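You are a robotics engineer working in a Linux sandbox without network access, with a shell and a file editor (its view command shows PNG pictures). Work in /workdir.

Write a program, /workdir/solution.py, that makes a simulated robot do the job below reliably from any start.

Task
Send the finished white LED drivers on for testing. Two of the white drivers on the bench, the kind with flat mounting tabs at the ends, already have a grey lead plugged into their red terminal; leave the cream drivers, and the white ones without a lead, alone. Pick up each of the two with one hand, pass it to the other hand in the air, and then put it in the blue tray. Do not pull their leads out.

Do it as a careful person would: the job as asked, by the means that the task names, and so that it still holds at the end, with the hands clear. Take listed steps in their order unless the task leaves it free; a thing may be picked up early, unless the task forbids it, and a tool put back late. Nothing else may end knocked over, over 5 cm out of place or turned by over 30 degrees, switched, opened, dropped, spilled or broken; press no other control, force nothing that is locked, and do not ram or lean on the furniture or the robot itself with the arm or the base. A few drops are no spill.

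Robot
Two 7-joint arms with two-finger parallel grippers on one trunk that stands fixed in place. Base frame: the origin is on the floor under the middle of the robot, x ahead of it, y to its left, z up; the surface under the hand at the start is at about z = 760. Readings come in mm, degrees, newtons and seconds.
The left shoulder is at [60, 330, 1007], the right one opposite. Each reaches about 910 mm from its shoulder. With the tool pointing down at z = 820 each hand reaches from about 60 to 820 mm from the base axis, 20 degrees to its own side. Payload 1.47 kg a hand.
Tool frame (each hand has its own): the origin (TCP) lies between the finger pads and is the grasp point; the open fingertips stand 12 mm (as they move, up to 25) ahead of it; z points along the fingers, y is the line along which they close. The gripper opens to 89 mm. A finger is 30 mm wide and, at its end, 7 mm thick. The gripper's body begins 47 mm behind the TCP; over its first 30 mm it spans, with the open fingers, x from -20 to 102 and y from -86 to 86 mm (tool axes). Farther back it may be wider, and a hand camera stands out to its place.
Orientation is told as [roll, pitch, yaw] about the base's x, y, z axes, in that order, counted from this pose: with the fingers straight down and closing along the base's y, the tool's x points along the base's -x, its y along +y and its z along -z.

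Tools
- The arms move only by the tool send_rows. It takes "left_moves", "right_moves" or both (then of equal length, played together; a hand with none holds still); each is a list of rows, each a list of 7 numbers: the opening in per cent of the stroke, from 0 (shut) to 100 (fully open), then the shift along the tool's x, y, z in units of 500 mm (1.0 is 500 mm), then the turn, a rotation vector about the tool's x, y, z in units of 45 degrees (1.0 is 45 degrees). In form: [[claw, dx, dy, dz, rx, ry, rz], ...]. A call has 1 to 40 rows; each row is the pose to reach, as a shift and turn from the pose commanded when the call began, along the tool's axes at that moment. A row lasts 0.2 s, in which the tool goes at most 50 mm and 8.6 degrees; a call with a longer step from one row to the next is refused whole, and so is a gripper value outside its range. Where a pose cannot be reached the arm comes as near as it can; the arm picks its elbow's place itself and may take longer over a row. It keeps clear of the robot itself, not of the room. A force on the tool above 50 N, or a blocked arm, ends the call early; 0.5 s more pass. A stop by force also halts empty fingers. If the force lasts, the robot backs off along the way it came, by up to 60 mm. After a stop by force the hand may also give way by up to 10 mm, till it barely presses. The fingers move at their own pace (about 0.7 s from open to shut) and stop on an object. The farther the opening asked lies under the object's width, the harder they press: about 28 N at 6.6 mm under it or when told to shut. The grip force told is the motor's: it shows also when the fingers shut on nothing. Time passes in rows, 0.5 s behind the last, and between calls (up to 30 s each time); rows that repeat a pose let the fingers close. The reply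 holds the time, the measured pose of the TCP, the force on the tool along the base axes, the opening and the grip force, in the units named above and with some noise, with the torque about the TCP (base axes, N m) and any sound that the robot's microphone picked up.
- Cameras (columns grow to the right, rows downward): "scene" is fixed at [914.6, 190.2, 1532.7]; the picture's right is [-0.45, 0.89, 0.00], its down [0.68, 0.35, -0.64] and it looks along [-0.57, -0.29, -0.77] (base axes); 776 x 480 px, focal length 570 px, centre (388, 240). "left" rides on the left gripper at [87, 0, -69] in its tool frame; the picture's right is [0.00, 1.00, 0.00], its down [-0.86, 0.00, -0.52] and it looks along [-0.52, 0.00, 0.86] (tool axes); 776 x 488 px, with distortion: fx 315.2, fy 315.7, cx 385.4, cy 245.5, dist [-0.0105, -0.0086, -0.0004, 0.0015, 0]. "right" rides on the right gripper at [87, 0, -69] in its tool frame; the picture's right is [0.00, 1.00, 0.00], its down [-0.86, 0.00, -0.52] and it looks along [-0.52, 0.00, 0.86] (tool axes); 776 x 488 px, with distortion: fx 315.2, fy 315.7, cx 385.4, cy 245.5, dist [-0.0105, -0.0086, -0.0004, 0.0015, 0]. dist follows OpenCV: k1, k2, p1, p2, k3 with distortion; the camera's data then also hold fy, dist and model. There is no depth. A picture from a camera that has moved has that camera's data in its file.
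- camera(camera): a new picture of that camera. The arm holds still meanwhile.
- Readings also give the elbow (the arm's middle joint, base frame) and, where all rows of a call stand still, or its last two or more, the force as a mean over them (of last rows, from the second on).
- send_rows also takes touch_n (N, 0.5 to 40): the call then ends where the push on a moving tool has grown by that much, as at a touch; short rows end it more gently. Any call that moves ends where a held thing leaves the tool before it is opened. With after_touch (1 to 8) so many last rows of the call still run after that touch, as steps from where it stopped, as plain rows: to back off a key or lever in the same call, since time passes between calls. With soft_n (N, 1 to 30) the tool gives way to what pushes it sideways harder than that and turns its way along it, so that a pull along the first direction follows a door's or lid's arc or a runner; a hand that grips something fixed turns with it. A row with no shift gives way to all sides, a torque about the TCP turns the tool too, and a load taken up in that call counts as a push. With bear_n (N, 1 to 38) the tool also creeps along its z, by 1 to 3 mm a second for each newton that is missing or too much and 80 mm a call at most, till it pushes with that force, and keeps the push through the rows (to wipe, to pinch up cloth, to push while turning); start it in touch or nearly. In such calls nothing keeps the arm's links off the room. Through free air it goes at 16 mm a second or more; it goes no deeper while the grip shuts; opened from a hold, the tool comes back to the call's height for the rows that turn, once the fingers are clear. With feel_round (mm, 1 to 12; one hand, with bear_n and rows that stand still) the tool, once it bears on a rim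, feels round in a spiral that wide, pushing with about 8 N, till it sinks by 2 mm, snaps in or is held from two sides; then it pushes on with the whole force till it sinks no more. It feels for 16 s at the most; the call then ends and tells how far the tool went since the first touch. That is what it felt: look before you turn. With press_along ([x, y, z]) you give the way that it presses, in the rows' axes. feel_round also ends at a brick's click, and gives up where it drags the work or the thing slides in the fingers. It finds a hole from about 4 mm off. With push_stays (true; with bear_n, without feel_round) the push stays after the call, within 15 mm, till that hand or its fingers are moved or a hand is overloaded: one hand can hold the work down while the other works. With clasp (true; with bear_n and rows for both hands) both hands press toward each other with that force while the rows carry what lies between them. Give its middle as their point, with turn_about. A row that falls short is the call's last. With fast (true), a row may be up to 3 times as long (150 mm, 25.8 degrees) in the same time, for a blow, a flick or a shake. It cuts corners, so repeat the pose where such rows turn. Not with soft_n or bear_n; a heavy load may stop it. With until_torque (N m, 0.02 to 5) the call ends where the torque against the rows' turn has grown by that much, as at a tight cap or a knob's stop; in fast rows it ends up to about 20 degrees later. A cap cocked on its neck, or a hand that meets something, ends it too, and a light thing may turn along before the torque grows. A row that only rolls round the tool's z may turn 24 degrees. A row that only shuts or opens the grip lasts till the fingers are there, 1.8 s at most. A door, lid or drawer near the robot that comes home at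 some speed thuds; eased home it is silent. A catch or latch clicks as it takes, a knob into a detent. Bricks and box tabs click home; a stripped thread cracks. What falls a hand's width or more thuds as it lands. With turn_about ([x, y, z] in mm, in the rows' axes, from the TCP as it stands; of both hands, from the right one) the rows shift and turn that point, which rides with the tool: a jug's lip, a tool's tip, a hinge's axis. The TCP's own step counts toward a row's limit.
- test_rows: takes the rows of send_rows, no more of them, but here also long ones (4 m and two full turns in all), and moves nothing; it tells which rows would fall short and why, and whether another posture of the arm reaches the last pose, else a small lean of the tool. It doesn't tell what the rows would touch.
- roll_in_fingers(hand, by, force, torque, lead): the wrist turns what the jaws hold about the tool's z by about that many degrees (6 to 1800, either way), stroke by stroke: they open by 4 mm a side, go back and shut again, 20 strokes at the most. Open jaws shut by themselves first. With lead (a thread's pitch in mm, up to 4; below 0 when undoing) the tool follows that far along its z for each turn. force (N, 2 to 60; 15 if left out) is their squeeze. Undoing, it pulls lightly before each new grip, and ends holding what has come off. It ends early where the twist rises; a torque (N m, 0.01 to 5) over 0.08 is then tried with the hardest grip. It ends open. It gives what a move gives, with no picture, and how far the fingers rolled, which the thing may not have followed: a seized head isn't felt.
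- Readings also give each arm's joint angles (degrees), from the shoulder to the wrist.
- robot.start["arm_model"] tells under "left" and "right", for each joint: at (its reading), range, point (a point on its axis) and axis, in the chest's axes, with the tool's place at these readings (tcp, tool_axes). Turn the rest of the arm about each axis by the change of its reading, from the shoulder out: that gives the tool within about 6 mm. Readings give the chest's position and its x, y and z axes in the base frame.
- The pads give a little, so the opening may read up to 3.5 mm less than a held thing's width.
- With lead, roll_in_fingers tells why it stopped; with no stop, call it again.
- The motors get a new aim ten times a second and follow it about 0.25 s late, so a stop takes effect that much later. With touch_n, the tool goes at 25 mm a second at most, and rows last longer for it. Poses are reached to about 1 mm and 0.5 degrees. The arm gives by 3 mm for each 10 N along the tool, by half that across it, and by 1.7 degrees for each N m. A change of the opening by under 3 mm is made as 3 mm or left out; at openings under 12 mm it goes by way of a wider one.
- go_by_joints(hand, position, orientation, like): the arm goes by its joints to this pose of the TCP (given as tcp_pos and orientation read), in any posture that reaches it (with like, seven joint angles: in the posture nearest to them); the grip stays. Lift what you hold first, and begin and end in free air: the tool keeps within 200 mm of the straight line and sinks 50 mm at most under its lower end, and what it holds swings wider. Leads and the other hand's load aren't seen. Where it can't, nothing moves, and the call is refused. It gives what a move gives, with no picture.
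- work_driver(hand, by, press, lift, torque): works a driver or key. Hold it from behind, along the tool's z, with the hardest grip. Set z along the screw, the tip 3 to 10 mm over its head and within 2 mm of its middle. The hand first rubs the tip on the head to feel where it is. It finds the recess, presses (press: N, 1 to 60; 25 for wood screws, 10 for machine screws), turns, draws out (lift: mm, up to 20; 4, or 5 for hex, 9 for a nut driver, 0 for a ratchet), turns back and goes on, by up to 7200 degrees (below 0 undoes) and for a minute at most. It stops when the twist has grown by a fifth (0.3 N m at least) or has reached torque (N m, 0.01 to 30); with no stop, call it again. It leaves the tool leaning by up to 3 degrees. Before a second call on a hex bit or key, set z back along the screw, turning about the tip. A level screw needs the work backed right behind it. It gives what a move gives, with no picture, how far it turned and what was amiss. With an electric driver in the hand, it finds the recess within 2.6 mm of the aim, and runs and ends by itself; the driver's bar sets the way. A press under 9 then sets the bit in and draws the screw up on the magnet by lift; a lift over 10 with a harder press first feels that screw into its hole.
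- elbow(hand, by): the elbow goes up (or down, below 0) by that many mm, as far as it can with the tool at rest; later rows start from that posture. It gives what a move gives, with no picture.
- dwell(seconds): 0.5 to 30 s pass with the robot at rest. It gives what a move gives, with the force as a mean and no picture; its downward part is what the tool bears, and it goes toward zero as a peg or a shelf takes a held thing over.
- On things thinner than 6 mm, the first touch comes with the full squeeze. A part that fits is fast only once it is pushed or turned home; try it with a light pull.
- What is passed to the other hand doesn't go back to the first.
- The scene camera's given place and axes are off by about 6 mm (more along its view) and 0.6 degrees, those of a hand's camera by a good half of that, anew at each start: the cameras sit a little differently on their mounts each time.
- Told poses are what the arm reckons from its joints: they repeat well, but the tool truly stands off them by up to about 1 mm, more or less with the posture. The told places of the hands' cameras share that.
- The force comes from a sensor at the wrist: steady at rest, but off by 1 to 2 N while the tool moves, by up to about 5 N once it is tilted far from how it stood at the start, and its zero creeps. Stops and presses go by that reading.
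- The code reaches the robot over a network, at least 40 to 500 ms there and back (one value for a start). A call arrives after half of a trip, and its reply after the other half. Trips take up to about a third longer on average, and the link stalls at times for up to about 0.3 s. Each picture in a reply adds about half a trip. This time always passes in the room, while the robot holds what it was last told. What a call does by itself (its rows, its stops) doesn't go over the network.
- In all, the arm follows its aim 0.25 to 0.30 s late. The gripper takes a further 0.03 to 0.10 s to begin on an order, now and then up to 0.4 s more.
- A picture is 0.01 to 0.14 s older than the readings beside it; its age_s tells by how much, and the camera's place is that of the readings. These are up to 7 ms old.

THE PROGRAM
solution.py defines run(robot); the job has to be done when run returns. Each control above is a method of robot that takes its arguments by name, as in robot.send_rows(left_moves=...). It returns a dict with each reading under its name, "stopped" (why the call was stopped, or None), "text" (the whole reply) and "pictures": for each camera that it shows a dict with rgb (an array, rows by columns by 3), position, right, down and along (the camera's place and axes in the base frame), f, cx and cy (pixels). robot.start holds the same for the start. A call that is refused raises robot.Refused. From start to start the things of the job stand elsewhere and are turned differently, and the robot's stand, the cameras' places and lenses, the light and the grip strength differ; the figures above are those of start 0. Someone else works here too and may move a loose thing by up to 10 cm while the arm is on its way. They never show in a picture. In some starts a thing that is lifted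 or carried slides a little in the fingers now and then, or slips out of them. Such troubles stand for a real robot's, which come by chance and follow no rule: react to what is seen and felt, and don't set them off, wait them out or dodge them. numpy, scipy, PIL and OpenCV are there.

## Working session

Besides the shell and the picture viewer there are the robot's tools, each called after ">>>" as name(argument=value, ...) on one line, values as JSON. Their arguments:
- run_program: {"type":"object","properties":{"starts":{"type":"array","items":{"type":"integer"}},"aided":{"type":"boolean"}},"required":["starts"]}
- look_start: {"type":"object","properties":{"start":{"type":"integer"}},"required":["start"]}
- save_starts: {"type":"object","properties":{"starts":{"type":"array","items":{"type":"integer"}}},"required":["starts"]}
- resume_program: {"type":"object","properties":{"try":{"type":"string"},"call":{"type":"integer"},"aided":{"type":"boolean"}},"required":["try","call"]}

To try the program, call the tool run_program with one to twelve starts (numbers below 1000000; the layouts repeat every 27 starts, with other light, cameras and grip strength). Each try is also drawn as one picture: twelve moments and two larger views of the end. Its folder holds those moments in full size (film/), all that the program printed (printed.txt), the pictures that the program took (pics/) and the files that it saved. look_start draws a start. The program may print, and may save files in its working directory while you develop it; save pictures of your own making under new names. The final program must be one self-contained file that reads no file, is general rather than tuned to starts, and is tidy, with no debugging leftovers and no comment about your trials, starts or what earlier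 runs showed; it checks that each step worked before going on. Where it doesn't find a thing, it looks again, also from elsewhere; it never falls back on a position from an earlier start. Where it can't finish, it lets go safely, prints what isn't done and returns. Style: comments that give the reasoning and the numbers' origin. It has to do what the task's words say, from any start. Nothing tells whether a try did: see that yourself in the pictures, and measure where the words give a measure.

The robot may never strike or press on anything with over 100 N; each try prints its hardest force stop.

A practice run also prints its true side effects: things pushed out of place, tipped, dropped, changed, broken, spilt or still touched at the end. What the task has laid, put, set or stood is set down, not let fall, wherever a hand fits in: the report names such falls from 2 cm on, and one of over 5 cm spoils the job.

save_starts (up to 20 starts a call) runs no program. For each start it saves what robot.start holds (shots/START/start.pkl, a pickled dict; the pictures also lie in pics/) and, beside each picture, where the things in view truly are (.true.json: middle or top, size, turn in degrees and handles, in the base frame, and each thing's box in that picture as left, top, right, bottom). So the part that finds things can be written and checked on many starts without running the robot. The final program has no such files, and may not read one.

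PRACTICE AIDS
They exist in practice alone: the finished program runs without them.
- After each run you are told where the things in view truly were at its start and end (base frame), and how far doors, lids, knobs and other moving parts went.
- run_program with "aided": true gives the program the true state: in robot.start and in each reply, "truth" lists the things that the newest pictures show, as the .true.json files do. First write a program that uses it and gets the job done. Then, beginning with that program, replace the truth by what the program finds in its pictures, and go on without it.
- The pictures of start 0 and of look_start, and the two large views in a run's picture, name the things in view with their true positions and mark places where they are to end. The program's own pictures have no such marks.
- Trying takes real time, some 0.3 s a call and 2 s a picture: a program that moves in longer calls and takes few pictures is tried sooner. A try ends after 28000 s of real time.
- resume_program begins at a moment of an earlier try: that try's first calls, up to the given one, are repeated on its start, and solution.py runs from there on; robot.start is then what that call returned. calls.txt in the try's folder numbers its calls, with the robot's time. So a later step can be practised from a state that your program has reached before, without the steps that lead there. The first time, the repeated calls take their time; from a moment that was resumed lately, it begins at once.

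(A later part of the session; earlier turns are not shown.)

```bash
cd /workdir && cat src/f_job.py
```

```text
# ------------------------------------------------------------------ the job

PASS = BENCH + 220  # TCP height of the pass: the lead hangs down by 140 mm, over a rim 40 mm high
OVERVIEW = 110  # from this far over its grip the camera sees a driver, its lead and the room round it
CLOSE = 48  # from this far it sees the place to 2 mm, and the fingertips are still 25 mm clear
HANG = 75  # a driver that has swung down in the fingers reaches up to 70 mm lower than it should
BALANCE = 3  # the lead shifts a driver's centre of mass about this far toward the red end
FLAT = 7  # one view gives a tilt to about 4 degrees, so a driver that shows less than this lies flat
MISHAPS = 12  # as many are put up with for each driver: slips come by chance, also several in a row
FUMBLES = 2  # fresh looks put right what has shifted; if two do not, the driver has swung round in the fingers


def lying(face):
    """The pose of a driver on the plane z = 0 with this face up."""
    return rigid((0, 0, 10.5), (0, 0, 0) if face is LABEL else (0, 180, 0))


class Driver:
    """One of the two drivers that are to be sent on."""

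    def __init__(self, lie, hand):
        self.lie = lie  # as it was last seen, or as it should lie now
        self.hand = hand  # the arm that last dealt with it
        self.lost = False  # it has to be looked for
        self.last_spot = lie.centre[:2]  # where that search begins
        self.passed = False
        self.laid = False  # set down in the tray by the hand that it was passed to
        self.done = False  # and seen lying there since
        self.mishaps = 0
        self.fumbles = 0  # mishaps in a row that left it in the hand


class Job(Body):
    def __init__(self, robot):
        super().__init__(robot)
        self.drivers = []
        self.tray = None
        self.giver, self.taker = self.arms
        self.meeting = None  # x and y of the pass

    def other(self, arm):
        return self.arms[arm is self.arms[0]]

    # ---- looking

    def survey(self, spots):
        """Looks at a spot of the bench with each of these arms, from three sides."""
        views = {arm: [] if arm.camera.pairs else [self.look(arm)] for arm in spots}
        for arm in spots:
            if arm.load is None:
                arm.opening = 100  # wide open, the fingers hide least
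        twists = (-155, -65, 25)
        for twist in twists if min(arm.wrist for arm in spots) < -65 else twists[::-1]:
            self.move({arm: upright(*spot, PASS, arm.yaw_for(spot, twist)) for arm, spot in spots.items()})
            for arm in spots:
                views[arm].append(self.look(arm))
        for arm in spots:
            if not arm.camera.calibrated:
                arm.camera.calibrate(views[arm])
        return [view for arm in spots for view in views[arm][-3:]]

    def sweeps(self):
        """Views of the bench, from further places each time that more are asked for.

        Each shows some 250 mm round its spot; up to x = 590 the hand keeps off the cartons at the back.
        """
        for x, y in ((520, 200), (590, 330), (450, 450), (420, 170)):
            yield self.survey({arm: (x, arm.side * y) for arm in self.arms})

    def find_all(self):
        """Finds the tray and the two wired drivers, and shares the work out between the hands."""
        views, wired = [], []
        for fresh in self.sweeps():
            views += fresh
            self.tray = find_tray(views)
            wired = [s for s in distinct(sight_level(views, [LABEL])) if s.wired]
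            if len(wired) < 2:
                wired = [s for s in distinct(sight_level(views, lifts=(0, 20))) if s.wired]
            if len(wired) >= 2 and self.tray is not None and all(arm.camera.calibrated for arm in self.arms):
                break
        if self.tray is None or not wired:
            raise DeadEnd("the blue tray was not found" if wired else "no wired white driver was found")
        wired = sorted(wired, key=lambda s: -s.lead)[:2]
        x, y, _ = np.mean([s.centre for s in wired], axis=0)
        self.giver, self.taker = self.arms[::1 if y > self.tray[1, 3] else -1]
        # The drivers lie well in from the bench's edge, so what slips in a pass there stays on the bench.
        self.meeting = np.clip(x, 480, 595), 60 * self.taker.side
        # The one nearer the tray goes first, so that the other is not carried over it.
        wired.sort(key=lambda s: np.linalg.norm(s.centre - self.tray[:3, 3]))
        self.drivers = [Driver(s, self.giver) for s in wired]

    def tell_apart(self, driver, sightings):
        """Of these sightings, the wired one nearest to where this driver was, leaving out the other driver."""
        wired = [s for s in distinct(sightings) if s.wired]
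        for other in self.drivers:
            nearest = min(wired, key=other.lie.away, default=None)
            if other is not driver and not other.lost and nearest and nearest.away(other.lie) < 30:
                wired.remove(nearest)
        return min(wired, key=driver.lie.away, default=None)

    def recognise(self, driver, view):
        """Notes how a driver lies in a view that should show it. Tells whether it does."""
        seen = sight_near(driver.lie, view)
        if not seen.real:  # someone may have moved it
            seen = self.tell_apart(driver, sight_level([view])) or seen
        if seen.likely:
            driver.lie = seen
        return seen.likely

    def look_again(self, arm, driver):
        """Looks at the driver under the hand; from a second side too, as glare can blind one view."""
        if self.recognise(driver, self.look(arm)):
            return
        here, above = arm.pose, raised(arm.pose, PASS)
        self.move({arm: above})
        self.move({arm: above @ rigid(turn=(0, 0, np.copysign(90, arm.side * arm.wrist)))})
        if not self.recognise(driver, self.look(arm)):
            raise Trouble("the driver is not where it was")
        self.move({arm: above})
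        self.move({arm: here}, touch_n=5)

    def update_tray(self, views, guess=None):
        """Takes over the tray's pose as these views show it. Tells by how far it has moved, or None."""
        tray = find_tray(views, guess)
        if tray is None:
            return None
        if apart(tray, self.tray)[1] > 90:  # it looks the same turned end for end
            tray = tray @ level(0, 0, 0, 180)
        for driver in self.drivers:
            if driver.laid:  # it goes where the tray goes
                driver.lie = driver.lie.moved(tray @ inverse(self.tray))
        moved, self.tray = apart(tray, self.tray)[0], tray
        return moved

    def find_again(self, driver):
        """Looks for a lost driver, first round the place where it was lost and then all over the bench."""
        spot = np.clip(driver.last_spot, (450, -450), (590, 450))
        near = self.survey({self.arms[bool(spot[1] < 0)]: spot})
        every = []
        for views in itertools.chain([near], self.sweeps()):
            self.update_tray(views)
            every += views
            seen = (self.tell_apart(driver, sight_level(views))
                    or self.tell_apart(driver, sight_level(views, lifts=(18, 36)))  # propped up on something
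                    or self.tell_apart(driver, sight_rolled(every)))
            if seen:
                driver.lie, driver.lost = seen, False
                driver.done = driver.laid = driver.laid and self.in_tray(driver)
                return
        raise DeadEnd("it was lost and could not be found again")

    def in_tray(self, driver):
        """Whether it lies within the walls and under the rim."""
        return (outside_tray(self.tray, apply(driver.lie.pose, HOUSING)).max() < 2
                and driver.lie.centre[2] < BENCH + TRAY_RIM - 10)

    def feel_load(self, arm, view):
        """Notes how the driver sits in the hand now: it may have slid in the fingers."""
        load = sight_load(arm.face, arm.load, arm.pose, view)
        if load is not None:
            arm.load = load

    # ---- picking up

    def rise(self, arm):
        if arm.pose[2, 3] < CARRY - 5:
            self.move({arm: raised(arm.pose, CARRY)})

    def parking(self, arm):
        """Out to its own side, where the other arm can pass it; with a load, well over the bench."""
        if arm.load is not None:
            return upright(self.meeting[0], arm.side * 120, PASS, 180)
        return upright(400, arm.side * 400, PASS + 20, 180)

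    def park(self, arm):
        if apart(arm.pose, self.parking(arm))[0] > 5:
            self.rise(arm)
            self.move({arm: self.parking(arm)})
        self.unwind(arm)

    def grip_on(self, driver):
        """The grip in the driver's frame. The taker need leave no room, so it holds it where it balances."""
        grip = driver.lie.face.grip
        return rigid((BALANCE - grip[0, 3], 0, 0)) @ grip if driver.hand is self.taker else grip

    def grasp_of(self, driver):
        """The tool's pose for gripping a driver as it lies."""
        lie, top = driver.lie, driver.lie.top
        if lie.tilt < FLAT:  # likewise on the bench or the tray's floor, if within the 3 mm that a view gives
            flat = BENCH + lie.face.height + (TRAY_FLOOR if outside_tray(self.tray, lie.centre) < 0 else 0)
            top = level(*top[:2, 3], top[2, 3] if top[2, 3] > flat + 4 else flat, heading_of(top))
        return top @ inverse(lie.face.place) @ self.grip_on(driver)

    def hover(self, arm, driver):
        """Brings the open hand upright over a driver, by looking and correcting in turn."""
        def over():
            grasp = self.grasp_of(driver)
            return upright(*grasp[:3, 3] + (0, 0, OVERVIEW), yaw_and_lean(grasp)[0])

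        arm.opening = BESIDE
        for _ in range(4):
            goal = over()
            if np.linalg.norm(goal[:2, 3] - arm.pose[:2, 3]) > 60 or apart(goal, arm.pose)[1] > 45:
                self.rise(arm)  # past the upright reach stand the cartons, so that part of the way is felt
                self.move({arm: upright(*arm.toward(goal[:2, 3]), max(CARRY, goal[2, 3]), yaw_and_lean(goal)[0])})
            self.move({arm: goal}, touch_n=5)
            self.look_again(arm, driver)
            gap, angle = apart(goal, over())
            if gap < 15 and angle < 12:
                return
        raise Trouble("the driver does not keep its place")

    def take(self, arm, driver, slack):
        """Lowers the fingers beside a driver and shuts them. Tells whether they hold it.

        A shallow grip would let it pivot out, so they must get within slack of the full depth.
        """
        aim = self.grasp_of(driver)
        if self.move({arm: back(aim, CLOSE)}, touch_n=4):
            return False
        self.recognise(driver, self.look(arm))  # this only refines the aim: touch and grip will tell the rest
        grasp = self.grasp_of(driver)
        gap, angle = apart(aim, grasp)
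        if gap > 12 or angle > 15:
            return False
        for distance in (30, 0):  # into line first, then straight down
            if self.move({arm: back(grasp, distance)}, touch_n=3):
                break
        short = -apply(inverse(grasp), arm.pose[:3, 3])[2]
        if short < slack:
            if short > 1:
                self.move({arm: back(arm.pose, 1)})  # off what the fingers have touched
            self.grip(arm, SHUT_ON)
            if arm.gripping:
                arm.face, arm.load = driver.lie.face, rigid((0, 0, short)) @ inverse(self.grip_on(driver))
                return True
            self.grip(arm, BESIDE)
        self.move({arm: back(grasp, CLOSE)})
        return False

    def slide(self, arm, driver, least):
        """Slides a driver to freer room at least this far away, with the fingertips pressed on its top."""
        seen = driver.lie
        # A longer way has to be clearly better: the lead sweeps along, over whatever lies there.
        shifts = [s for s in grid(45, 45, 3.0).reshape(-1, 3) if least < np.linalg.norm(s) < 45]
        costs = crowding([rigid(s) @ seen.pose for s in shifts], self.grip_on(driver), seen, seen.view, self.tray)
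        costs += [0.01 * max(0, arm.beyond(seen.centre + s)) for s in shifts]  # an upright grip is surer
        shift = rigid(shifts[np.argmin(costs + 0.003 * np.linalg.norm(shifts, axis=1))])
        press = upright(*seen.top[:3, 3] + (0, 0, 25), yaw_and_lean(arm.pose)[0])  # nearly shut fingers stand out 25 mm
        arm.opening = NARROW
        self.move({arm: back(press, 25)}, touch_n=4)
        if self.move({arm: back(press, -10)}, touch_n=3):
            self.follow({arm: shift @ arm.pose}, pace=4.0, bear_n=5)  # the pads hold better than the bench
            driver.lie = seen.moved(shift)
        self.move({arm: back(arm.pose, 25)})

    def lay_flat(self, arm, driver):
        """Lays a driver that stands on its side down on a face, toward where there is more room.

        It is gripped across its 21 mm and leaned by 40 degrees. It would tip at 30, so from there
        it lies down as the fingers leave.
        """
        seen, grasp = driver.lie, driver.lie.pose @ SIDE.grip

        def rolled(angle):  # about the lower edge on that side
            edge = seen.pose @ rigid((0, 18.5, -np.copysign(10.5, angle)))
            return edge @ rigid(turn=(angle, 0, 0)) @ inverse(edge)

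        tools = {way: rolled(40 * way) @ grasp for way in (1, -1)}
        strain = {way: apart(arm.leaned(tool), tool)[1] for way, tool in tools.items()}  # lean needed to reach
        costs = {way: 0.03 * strain[way]
                 + crowding([rolled(90 * way) @ seen.pose], SIDE.grip, seen, seen.view, self.tray)[0] for way in tools}
        arm.opening = BESIDE
        self.rise(arm)
        self.move({arm: rigid((*arm.toward(grasp[:2, 3]), CARRY) - grasp[:3, 3]) @ grasp})
        if self.move({arm: grasp}, touch_n=4):
            raise Trouble("the fingers did not get beside the standing driver")
        try:
            self.grip(arm, NARROW)
            if not 17 < arm.width < 24:
                raise Trouble("the fingers got no grip on the standing driver")
            for way in sorted(costs, key=costs.get):
                lift = rigid((0, 0, 4 + strain[way]))  # keeps it off the bench: its far end dips 1 mm a degree
                self.move({arm: lift @ grasp})
                if not self.move({arm: lift @ tools[way]}, touch_n=8):  # the force reads 5 N off as the tool tilts
                    break
        finally:
            self.grip(arm, 33)  # 4 mm free on each side; more would put the lower finger on the bench
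        self.move({arm: back(arm.pose, 80)})
        driver.lie = Lie(LABEL if way > 0 else PLATE, rolled(90 * way) @ seen.pose)

    def pick(self, arm, driver):
        """Takes a driver off the bench and lifts it; where a finger finds no room, makes some first."""
        driver.hand = arm
        self.park(self.other(arm))
        if driver.lie.face is SIDE:
            self.lay_flat(arm, driver)
        hindered, slid = None, False  # how it lay when the fingers last failed to get it
        for attempt in range(14):
            self.hover(arm, driver)
            lie = driver.lie
            # Fingertips that went down astride the tray's wall would lift the tray as well.
            cramped = on_wall(self.tray, apply(lie.pose, finger_room(self.grip_on(driver), tips_only=slid))).any()
            slid = cramped or (hindered is not None and lie.away(hindered) < 8)
            hindered = None if slid else lie
            if slid:
                self.slide(arm, driver, least=6 + 2 * attempt)
            elif self.take(arm, driver, slack=3.5 + 0.5 * attempt):
                if driver.lie.tilt >= FLAT:  # lifted straight up, a tab could catch on what it is propped against
                    self.move({arm: back(arm.pose, 80)})
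                self.rise(arm)
                return
        raise DeadEnd("the fingers found no room beside it")

    # ---- passing and setting down

    def hand_over(self, driver):
        """Passes the driver in the air, with the hands level and face to face.

        Each hand grips its own end from its own face, so the taker's grip is as deep as the giver's.
        """
        giver, taker, (x, y) = self.giver, self.taker, self.meeting
        offer = frame((1, 0, 0), (0, -giver.side, 0), (x, y, PASS))  # the cameras point away from the trunk
        other_face = PLATE if giver.face is LABEL else LABEL
        beside = giver.face.grip[0, 3] - other_face.grip[0, 3]
        taker.opening = WIDE
        self.move({giver: upright(x, y + giver.side * 60, PASS, 180),
                   taker: upright(x, y + taker.side * 250, PASS, 180)})
        self.move({giver: offer, taker: offer @ rigid((beside, 0, 100), (180, 0, 0))})
        self.feel_load(giver, self.look(giver))
        depth = apply(giver.load, other_face.grip[:3, 3])[2]
        take = giver.pose @ rigid((beside, 0, depth), (180, 0, 0))
        self.move({taker: back(take, 30)})
        if self.move({taker: take}, touch_n=5):
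            raise Trouble("the taking hand met something")
        self.grip(taker, SHUT_ON)
        if not taker.gripping:
            raise Trouble("the taking hand got no grip")
        taker.load, taker.face = inverse(taker.pose) @ giver.pose @ giver.load, other_face
        giver.load, driver.hand = None, taker
        self.grip(giver, WIDE)
        driver.passed = True
        self.move({giver: back(giver.pose, 100)})
        self.move({arm: self.parking(arm) for arm in self.arms})

    def slots(self, face, second):
        """The two poses of a driver in the tray: across its ends, each lead running along it.

        45 mm from the middle leaves room for a finger at the wall and for the lead's 135 mm. Both
        lie off toward their red ends, by 23 mm together, so that a plug clears the other's tab.
        """
        return [self.tray @ level(0, 0, TRAY_FLOOR, heading) @ lying(face) @ rigid((15 if second else 8, 45, 0))
                for heading in (90, 270)]

    def view_tray(self, arm, yaw):
        """A view of the whole tray from above, looking about for it if it has been moved."""
        self.rise(arm)
        for _ in range(3):
            self.move({arm: upright(*arm.toward(self.tray[:2, 3]), CARRY, yaw)})
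            view = self.look(arm)
            moved = self.update_tray([view])
            if moved is None:
                self.update_tray(self.survey({arm: arm.toward(self.tray[:2, 3])}))
            elif moved < 25:  # else part of it may have been out of sight
                return view
        raise Trouble("the tray does not keep its place")

    def place(self, driver):
        """Sets the held driver down in the tray, and makes sure of all that should lie there."""
        arm = self.taker
        inside = [d.lie.centre for d in self.drivers if d is not driver and self.in_tray(d)]

        def cost(slot):  # 80 mm between centres leaves room for a finger; then the least turn of the wrist
            crowd = sum(max(0, 80 - np.linalg.norm(slot[:3, 3] - centre)) for centre in inside)
            return 10 * crowd + arm.path(raised(slot @ inverse(arm.load), CARRY))[2]

        which = int(np.argmin([cost(slot) for slot in self.slots(arm.face, bool(inside))]))

        def release():
            return self.slots(arm.face, bool(inside))[which] @ inverse(arm.load)

        self.feel_load(arm, self.view_tray(arm, yaw_and_lean(release())[0]))
        self.move({arm: back(release(), HANG)})
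        moved = self.update_tray([self.look(arm)], self.tray)
        if moved is None or moved > 8:
            raise Trouble("the tray is not where it was")
        self.set_down(arm, driver, release())
        driver.laid = True
        view = self.view_tray(arm, yaw_and_lean(arm.pose)[0])
        for each in self.drivers:
            if each.laid:
                each.done = self.recognise(each, view) and self.in_tray(each)
                each.lost, each.last_spot = not each.done, self.tray[:2, 3]
        if not driver.done:
            raise Trouble("the driver is not seen lying in the tray")

    def put_aside(self, arm, driver):
        """Sets the held driver down on bare bench, where both hands reach it."""
        x, _ = self.meeting
        self.rise(arm)
        self.park(self.other(arm))
        self.move({arm: upright(x, 0, PASS, 180)})
        view = self.look(arm)
        self.feel_load(arm, view)
        spots = [p for p in apply(rigid((x, 0, 0)), grid(80, 150, 10.0).reshape(-1, 3))
                 if all(a.beyond(p) < -15 for a in self.arms) and outside_tray(self.tray, p) > 40]
        poses = [level(*p[:2], BENCH, heading) @ lying(arm.face) for p in spots for heading in range(0, 360, 45)]
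        release = poses[np.argmin(crowding(poses, arm.face.grip, driver.lie, view, self.tray))] @ inverse(arm.load)
        self.move({arm: raised(release, CARRY)})
        self.set_down(arm, driver, release)

    def set_down(self, arm, driver, release):
        """Lowers the held driver till it bears, lets go and draws the hand off."""
        self.move({arm: raised(release, release[2, 3] + HANG)})
        self.move({arm: raised(release, release[2, 3] - 8)}, touch_n=2.5)  # past its place, so it is sure to touch
        if arm.pose[2, 3] > release[2, 3] + 12:  # on a lead it bears 4 to 7 mm early
            if driver.fumbles < FUMBLES:  # it would fall off what it has met, so try afresh
                raise Trouble("something lies where the driver should go")
            # It hangs aslant and stands on its red end. Drawn back under a light push, it swings level.
            self.follow({arm: arm.pose @ rigid((20, 0, 0))}, pace=1.0, bear_n=4)
        driver.lie, arm.load = Lie(arm.face, arm.pose @ arm.load), None
        self.grip(arm, BESIDE)
        self.move({arm: back(arm.pose, CLOSE)})

    # ---- the whole

    def step(self, driver):
        """Does the next thing that this driver needs."""
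        giver, taker = self.giver, self.taker
        if giver.load is not None and driver.fumbles < FUMBLES:
            self.hand_over(driver)
        elif giver.load is not None:  # to be gripped afresh
            self.put_aside(giver, driver)
        elif taker.load is not None and driver.passed:
            self.place(driver)
        elif taker.load is not None:  # only fetched, from where the giver could not reach it
            self.put_aside(taker, driver)
        elif driver.lost:
            self.find_again(driver)
        elif taker.reaches(driver.lie.centre) and (driver.passed or not giver.reaches(driver.lie.centre)):
            self.pick(taker, driver)  # once it is passed, it stays the taker's job
        elif giver.reaches(driver.lie.centre):
            driver.passed = False
            self.pick(giver, driver)
        else:
            raise DeadEnd("it lies out of reach")

    def draw_back(self):
        """Gets the hands out of the way: the empty ones first, and those straight back along the fingers."""
        arms = sorted(self.arms, key=lambda arm: arm.load is not None)
        for arm in arms:
            with contextlib.suppress(Trouble):
                if arm.load is None and arm.opening == SHUT_ON:
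                    self.grip(arm, BESIDE)
                if arm.load is None and (arm.pose[2, 3] < CARRY - 5 or arm.pose[2, 2] > -0.5):
                    self.follow({arm: back(arm.pose, 80)})
        for arm in arms:
            with contextlib.suppress(Trouble):
                self.park(arm)

    def let_go(self, driver):
        """On giving up: a held driver is laid on bare bench, or else on whatever is under the hand."""
        for arm in self.arms:
            with contextlib.suppress(Trouble):
                if arm.load is not None:
                    self.put_aside(arm, driver)
            with contextlib.suppress(Trouble):
                if arm.load is not None:
                    self.follow({arm: raised(arm.pose, BENCH)}, touch_n=3)
            arm.load = None
        self.draw_back()

    def deliver(self, driver):
        """Works on a driver till it lies in the tray, or has to be given up."""
        while not driver.done and driver.mishaps < MISHAPS:
            try:
                self.step(driver)
                driver.fumbles = 0
            except Trouble as trouble:
                print(f"Setback: {trouble}.")
                driver.mishaps += MISHAPS if isinstance(trouble, DeadEnd) else 1
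                if not driver.lost:
                    driver.last_spot = driver.hand.pose[:2, 3].copy()
                self.draw_back()
                driver.lost = all(arm.load is None for arm in self.arms)
                driver.fumbles += not driver.lost
        if not driver.done:
            self.let_go(driver)


def run(robot):
    job = Job(robot)
    try:
        job.find_all()
    except Trouble as trouble:
        print(f"Setback: {trouble}.")
    for driver in 2 * job.drivers:  # twice, in case the second has disturbed the first
        job.deliver(driver)
    job.draw_back()
    left = 2 - sum(driver.done for driver in job.drivers)
    print(f"Not done: {left} of the two drivers not set down in the tray." if left else "Both drivers lie in the tray.")
```

```bash
cd /workdir && cat src/a_geo.py src/e_arms.py && cat dev/spy.py dev/resume2.py dev/sab.py
```

```text
"""Sends the two wired white LED drivers on for testing: pick up, pass in the air, lay in the blue tray.

The hands' cameras do all the looking: the fixed one shows only part of the bench, and too coarsely
for a grip. A driver is known by the outline and print of its faces, and a wired one by the cable
that leaves its red terminal. The hand on the drivers' side picks each one up by the lead's end;
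the other takes it from the opposite face and lowers it into the tray till it bears. Every step is
checked by sight, grip width or touch, and what has slipped or been moved is sought again.
"""
import contextlib
import itertools

import cv2
import numpy as np
from scipy.optimize import least_squares, minimize
from scipy.spatial.transform import Rotation

BENCH = 760.0  # height of the bench top, from the robot's description

# ------------------------------------------------------------------ geometry
# Poses are 4 x 4 matrices in the base frame; lengths are mm and angles degrees.


def rigid(shift=(0, 0, 0), turn=(0, 0, 0)):
    """The pose with this origin and this rotation vector."""
    pose = np.eye(4)
    pose[:3, :3] = Rotation.from_rotvec(turn, degrees=True).as_matrix()
    pose[:3, 3] = shift
    return pose


def frame(x, z, origin=(0, 0, 0)):
    """The pose with these x and z axes and this origin."""
    pose = np.eye(4)
    pose[:3] = np.column_stack([x, np.cross(z, x), z, origin])
    return pose


def level(x, y, z, heading=0.0):
    """The pose at x, y, z whose z axis points up and whose x axis has this heading."""
    return rigid((x, y, z), (0, 0, heading))


def inverse(pose):
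    return np.linalg.inv(pose)


def apply(pose, points):
    return np.asarray(points, float) @ pose[:3, :3].T + pose[:3, 3]


def unit(vectors):
    return vectors / (np.linalg.norm(vectors, axis=-1, keepdims=True) + 1e-12)


def turn_of(pose):
    return Rotation.from_matrix(pose[:3, :3]).as_rotvec(degrees=True)


def heading_of(pose):
    return np.degrees(np.arctan2(pose[1, 0], pose[0, 0]))


def apart(a, b):
    """The distance and the angle between two poses."""
    step = inverse(a) @ b
    return np.linalg.norm(step[:3, 3]), np.linalg.norm(turn_of(step))


def box(xs, ys, zs):
    """The corners of a box."""
    return np.array(list(itertools.product(xs, ys, zs)), float)


def grid(half_x, half_y, step):
    """Points of the plane z = 0, laid out as a picture: columns along x, rows along y."""
    nx, ny = round(half_x / step), round(half_y / step)
    x, y = np.meshgrid(np.arange(-nx, nx + 1) * step, np.arange(-ny, ny + 1) * step)
    return np.dstack([x, y, 0 * x]).astype(float)


def refine(cost, first, steps):
    """The minimum of a cost near a first guess, to 0.2 mm or degrees, begun with steps of this size."""
    simplex = np.vstack([first, first + np.diag(steps)])
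    return minimize(cost, first, method="Nelder-Mead",
                    options={"initial_simplex": simplex, "xatol": 0.2, "fatol": np.inf}).x


def blur(image, sigma):
    return cv2.GaussianBlur(image, (0, 0), sigma)


# ------------------------------------------------------------------ the arms

DOWN = np.diag([-1.0, 1.0, -1.0, 1.0])  # the tool at orientation [0, 0, 0]
CARRY = BENCH + 190  # TCP height for travel: what hangs from the hand clears the stacks, 125 mm tall
REACH = 665.0  # from under the shoulder: at that height the upright tool gets to 690 mm, less a grip's offset
STRETCH = 115.0  # this much farther it gets to the bench with the tool leaning outward by 20 degrees

# Openings in per cent of the 89 mm stroke.
SHUT_ON = 35  # 31 mm: 5 mm under a driver's width presses with about 18 N
NARROW = 15  # 13 mm: both fingertips fit on a driver's top
BESIDE = 50  # 44.5 mm: 4 mm to spare on each side, yet narrow enough to get between loose leads
WIDE = 62  # 55 mm, for the pass in the air, where nothing is in the way
HELD_WIDTH = (33.5, 39.0)  # a driver reads 35.5 to 37 mm; more means that something else is caught too


class Trouble(Exception):
    """A step has not worked."""


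class DeadEnd(Trouble):
    """A step has not worked, and it has used up its own ways of trying again."""


def upright(x, y, z, yaw):
    """The tool pointing straight down."""
    return level(x, y, z, yaw) @ DOWN


def back(pose, distance):
    """The tool's pose drawn back along its fingers."""
    return pose @ rigid((0, 0, -distance))


def raised(pose, height):
    """The pose moved straight up or down to this height."""
    return rigid((0, 0, height - pose[2, 3])) @ pose


def yaw_and_lean(pose):
    """Splits a tool's orientation into a yaw while it points down, and then a lean from there."""
    axis = np.cross((0, 0, -1), pose[:3, 2])
    lean = unit(axis) * np.degrees(np.arctan2(np.linalg.norm(axis), -pose[2, 2]))
    return heading_of(rigid(turn=-lean) @ pose @ DOWN), lean


class Arm:
    """One arm: its readings, its camera and what it holds."""

    def __init__(self, name, side):
        self.name, self.side = name, side
        self.camera = Camera()
        self.opening = 100
        self.load = None  # the pose of a held driver in the tool's frame
        self.face = None  # the face of it that is turned to this hand

    def read(self, reply):
        self.pose = rigid(reply[self.name + "_tcp_pos"])
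        self.pose[:3, :3] = Rotation.from_euler("xyz", reply[self.name + "_orientation"], degrees=True).as_matrix()
        self.pose = self.pose @ DOWN
        self.width = reply[self.name + "_gripper_width"]
        self.joints = np.array(reply[self.name + "_joint angles"])
        self.wrist = self.joints[6]

    @property
    def gripping(self):
        return HELD_WIDTH[0] < self.width < HELD_WIDTH[1]

    def from_shoulder(self, point):
        """The way from the shoulder to a point, seen from above: ahead, and inward."""
        return np.array([point[0] - 60, 330 - self.side * point[1]])

    def beyond(self, point):
        """How far a point lies beyond the reach of the upright tool; below 0 is within."""
        return np.linalg.norm(self.from_shoulder(point)) - REACH

    def reaches(self, point):
        return self.beyond(point) < STRETCH

    def leaned(self, goal):
        """The goal, leaned outward about the middle of a held driver as far as it takes to get there.

        From the arm's model: the wrist lies 247 mm behind the TCP and 76 mm nearer the shoulder, and
        the straight arm holds it 649 mm from there, of which 14 are kept in hand.
        """
        shoulder, pivot = np.array([60, self.side * 330, 1007]), rigid(apply(goal, (0, 0, 14)))
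        axis = unit(np.cross(goal[:3, 3] - shoulder, (0, 0, 1)))
        for angle in range(31):
            pose = pivot @ rigid(turn=angle * axis) @ inverse(pivot) @ goal
            wrist = pose[:3, 3] - 247 * pose[:3, 2] - 76 * unit(np.cross(axis, pose[:3, 2]))
            if np.linalg.norm(wrist - shoulder) < 635:
                break
        return pose

    def toward(self, point):
        """The x and y nearest to the point that the hand reaches."""
        way = self.from_shoulder(point)
        ahead, inward = way * min(1, REACH / np.linalg.norm(way))
        return 60 + ahead, self.side * (330 - inward)

    def twist(self, point, yaw):
        """About the angle of the last joint for this yaw at this point; it turns to 175 either way."""
        ahead, inward = self.from_shoulder(point)
        return self.side * yaw + np.degrees(np.arctan2(inward, ahead)) - 181

    def yaw_for(self, point, twist):
        return self.side * (twist - self.twist(point, 0))

    def arrived(self, goal):
        gap, angle = apart(self.pose, goal)
        return gap < 3 and angle < 2.5  # poses are reached to about 1 mm and 0.5 degrees

    def path(self, goal):
        """A straight way to the goal that turns the wrist within its range.

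        Returns the pose as a function of the share done, and the way's length and turn.
        """
        begin, end = self.pose[:3, 3], goal[:3, 3]
        (yaw0, lean0), (yaw1, lean1) = yaw_and_lean(self.pose), yaw_and_lean(goal)
        if min(begin[2], end[2]) < CARRY - 10:  # among the things on the bench, never the long way round
            yaw1 += 360 * round((yaw0 - yaw1) / 360)
        else:
            wrist = self.wrist + self.twist(end, yaw1) - self.twist(begin, yaw0)
            yaw1 -= self.side * 360 * round(wrist / 360)

        def pose_at(share):
            return (rigid(begin + share * (end - begin), lean0 + share * (lean1 - lean0))
                    @ upright(0, 0, 0, yaw0 + share * (yaw1 - yaw0)))

        return pose_at, np.linalg.norm(end - begin), np.hypot(yaw1 - yaw0, np.linalg.norm(lean1 - lean0))


class Body:
    """Moves the two arms, and notices when a move fails or a held driver is gone."""

    def __init__(self, robot):
        self.robot = robot
        self.arms = Arm("left", 1), Arm("right", -1)
        self.read(robot.start)

    def read(self, reply):
        for arm in self.arms:
            arm.read(reply)
        for arm in self.arms:
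            if arm.load is not None and arm.width < HELD_WIDTH[0]:
                arm.load = None
                raise Trouble(f"the driver slipped out of the {arm.name} hand")

    def look(self, arm):
        return View(self.robot.camera(camera=arm.name)["pictures"][arm.name], arm.camera)

    def order(self, control, **arguments):
        """Works one of the robot's controls. Tells why the move was stopped, if so."""
        try:
            reply = control(**arguments)
        except self.robot.Refused as refusal:
            raise Trouble(f"a move was refused ({refusal})") from refusal
        self.read(reply)
        return reply["stopped"]

    def grip(self, arm, opening):
        arm.opening = opening
        self.order(self.robot.send_rows, **{arm.name + "_moves": [[opening, 0, 0, 0, 0, 0, 0]] * 3})

    def unwind(self, arm):
        """Brings the arm back to its middle posture, with the tool upright in free air.

        Joints 1 and 3 lie nearly in line and creep against each other as the arm moves. Near their
        stops they can no longer swing the elbow, which has to bridge the gap in the wrist's range.
        """
        if abs(arm.joints[[0, 2]]).max() > 50:
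            self.order(self.robot.go_by_joints, hand=arm.name, position=arm.pose[:3, 3].tolist(),
                       orientation=[0, 0, yaw_and_lean(arm.pose)[0]], like=[0, 0, 0, *arm.joints[3:].tolist()])

    def move(self, goals, **manner):
        """Takes each arm to its goal. Tells whether a touch (see touch_n) ended the move."""
        goals = {arm: arm.leaned(goal) for arm, goal in goals.items()}
        for _ in range(2):  # a second go after a stop for no lasting reason, or to make up a shortfall
            stopped = self.follow(goals, **manner)
            if stopped and "as much as was asked" in stopped:
                return True
            short = [arm for arm, goal in goals.items() if not arm.arrived(goal)]
            if not short:
                return False
            if stopped and "left the tool" not in stopped:
                break
        raise Trouble(f"the {short[0].name} arm did not get where it should ({stopped or 'out of reach'})")

    def follow(self, goals, pace=35.0, **manner):
        """Sends the rows to the goals, each of at most this many mm. Tells why they were stopped, if so."""
        paths = {arm: arm.path(goal) for arm, goal in goals.items()}
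        # A row may turn by 8.6 degrees, and a call's rotation vectors must stay under half a turn.
        count = int(np.ceil(max(max(length / pace, turn / 7.5, 1) for _, length, turn in paths.values())))
        shares = np.append(np.arange(1, count + 1) / count, 1.0)
        for part in np.array_split(shares, -(-len(shares) // 22)):
            rows = {}
            for arm, (pose_at, _, _) in paths.items():
                steps = [inverse(pose_at(part[0] - 1 / count)) @ pose_at(share) for share in part]
                rows[arm.name + "_moves"] = [[arm.opening, *(s[:3, 3] / 500).tolist(), *(turn_of(s) / 45).tolist()]
                                             for s in steps]
            stopped = self.order(self.robot.send_rows, **rows, **manner)
            if stopped:
                return stopped
        return None


# ---- DEV ONLY
import pickle, time as _time, traceback
_run = run
_log = lambda *a: open('log.txt', 'a').write(' '.join(str(x) for x in a) + '\n')
_say = print
def print(*a): _log('PRINT', *a); _say(*a)
def _r(x, n=1): return np.round(np.asarray(x, float), n).tolist()
class Spy:
    def __init__(s, robot): s.r = robot; s.start = robot.start; s.Refused = robot.Refused; s.last = robot.start; s.n = 0; s.calls = 0; s.job = None; s.truth = None
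    def where(s): return '>'.join(f.name for f in traceback.extract_stack() if (f.name in vars(Job) or f.name in ('grip',)) and f.name not in ('deliver','step'))
    def camera(s, camera):
        r = s.r.camera(camera=camera); s.calls += 1; s.truth = r.get('truth')
        arm = s.job.arms[camera == 'right']
        pickle.dump(dict(r, state={k: v for k, v in s.last.items() if k not in ('pictures', 'arm_model')}, mount=arm.camera.mount, where=s.where(), tray=s.job.tray), open(f'{s.n:02d}_{camera[0]}.pkl', 'wb'))
        _log(f'#{s.calls} pic {s.n:02d}_{camera[0]}', s.where()); s.n += 1
        return r
    def __getattr__(s, name):
        def call(**k):
            w = s.where(); r = getattr(s.r, name)(**k); s.calls += 1
            if name == 'test_rows': return r
            s.last = r
            hs = [h for h in ('left', 'right') if h + '_moves' in k or k.get('hand') == h]
            _log(f'#{s.calls} t={r["time"]}', name[:4], w, *[f'{h[0]}{_r(r[h+"_tcp_pos"])}{_r(r[h+"_orientation"],0)} w{r[h+"_gripper_width"]} F{_r(r[h+"_force"],0)} J{[int(j) for j in r[h+"_joint angles"]]}'.replace(', ',',').replace('.0,',',').replace('.0]',']') for h in hs], (r['stopped'] or '')[-60:])
            if 'sabotage' in globals(): r = s.last = sabotage(s, w, r) or r
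            return r
        return call
_S = Sighting.__init__
def _si(self, face, rough, view):
    _S(self, face, rough, view)
    if self.match > 0.58:
        ts = [t for t in (SPY.truth or []) if t['name'] == 'wired flanged led driver']
        t = min(ts, key=lambda t: np.linalg.norm(t['centre'] - self.centre), default=None)
        _log('     seen', [k for k, v in globals().items() if v is face][0], _r(self.centre), 'hd', round(heading_of(self.pose)), 'tilt', round(self.tilt), 'm', round(self.match, 2), 'lead', round(self.lead, 2), 'err', t and _r(self.centre - t['centre']))
Sighting.__init__ = _si
_ft = find_tray
def find_tray(views, guess=None):
    t = _ft(views, guess); _log('     tray', None if t is None else (_r(t[:2, 3]), float(round(heading_of(t), 1)))); return t
_sl = sight_load
def sight_load(face, load, tool, view):
    l = _sl(face, load, tool, view); _log('     load', None if l is None else (_r(l[:3, 3]), _r(turn_of(l @ face.grip), 0))); return l
_J = Job.__init__
def _ji(self, robot): SPY.job = self; _J(self, robot)
Job.__init__ = _ji
def run(robot):
    global SPY
    SPY = Spy(robot); t = _time.process_time()
    try: _run(SPY)
    except Exception: _log(traceback.format_exc()); raise
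    _log('END cpu', round(_time.process_time() - t))

def _fa3(self):
    views = next(self.sweeps()); self.tray = find_tray(views)
    self.giver, self.taker = self.arms; self.meeting = (540, -60)
    self.drivers = [Driver(s, self.giver) for s in distinct(sight_level(views)) if s.wired][:1]
    for d in self.drivers:
        if self.in_tray(d): d.done = d.laid = d.passed = True
    d = Driver(Lie(LABEL, level(540, -100, 770)), self.taker); d.lost = d.passed = True
    self.drivers.insert(0, d)
Job.find_all = _fa3
MISHAPS = 4

SAB = dict(seed=5, giver=1, taker=1, busy=False, count={})
def sabotage(spy, where, reply):
    job = spy.job
    if SAB['busy'] or not job.drivers: return None
    if 'rng' not in SAB: SAB['rng'] = np.random.default_rng([SAB['seed'], int(abs(job.tray[1, 3]))])
    rng = SAB['rng']; d = next((i for i, x in enumerate(job.drivers) if not x.done), None)
    if where == 'hand_over' and job.giver.load is not None and job.taker.load is None: role, arm = 'giver', job.giver
    elif where == 'place>view_tray' and job.taker.load is not None: role, arm = 'taker', job.taker
    else: return None
    n = SAB['count'].get((d, role), 0)
    if n >= SAB[role]: return None
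    SAB['count'][d, role] = n + 1; SAB['busy'] = True
    try:
        job.read(reply); job.park(job.other(arm))
        x = job.meeting[0] + rng.uniform(-20, 25)
        y = rng.uniform(-260, -60) if role == 'giver' else rng.uniform(-330, 60)
        if role == 'giver' or rng.random() < 0.5:
            lean = rng.uniform(40, 80)
            job.move({arm: upright(x, arm.side * 40, PASS, 180)})
            job.follow({arm: rigid((x, y, PASS), (-arm.side * lean, 0, 0)) @ upright(0, 0, 0, 180)})
        else:
            job.follow({arm: upright(x, y, CARRY, rng.uniform(0, 360))})
        _log('SABOTAGE', role, _r(arm.pose[:3, 3]))
        key = arm.name + '_moves'
        spy.r.send_rows(**{key: [[100, 0, 0, 0, 0, 0, 0]] * 2 + [[100, 0, 0, -0.08, 0, 0, 0], [100, 0, 0, -0.16, 0, 0, 0]] + [[100, 0, 0, -0.16, 0, 0, 0]] * 3})
        return spy.r.send_rows(**{key: [[SHUT_ON, 0, 0, 0, 0, 0, 0]] * 4})
    finally:
        SAB['busy'] = False
```

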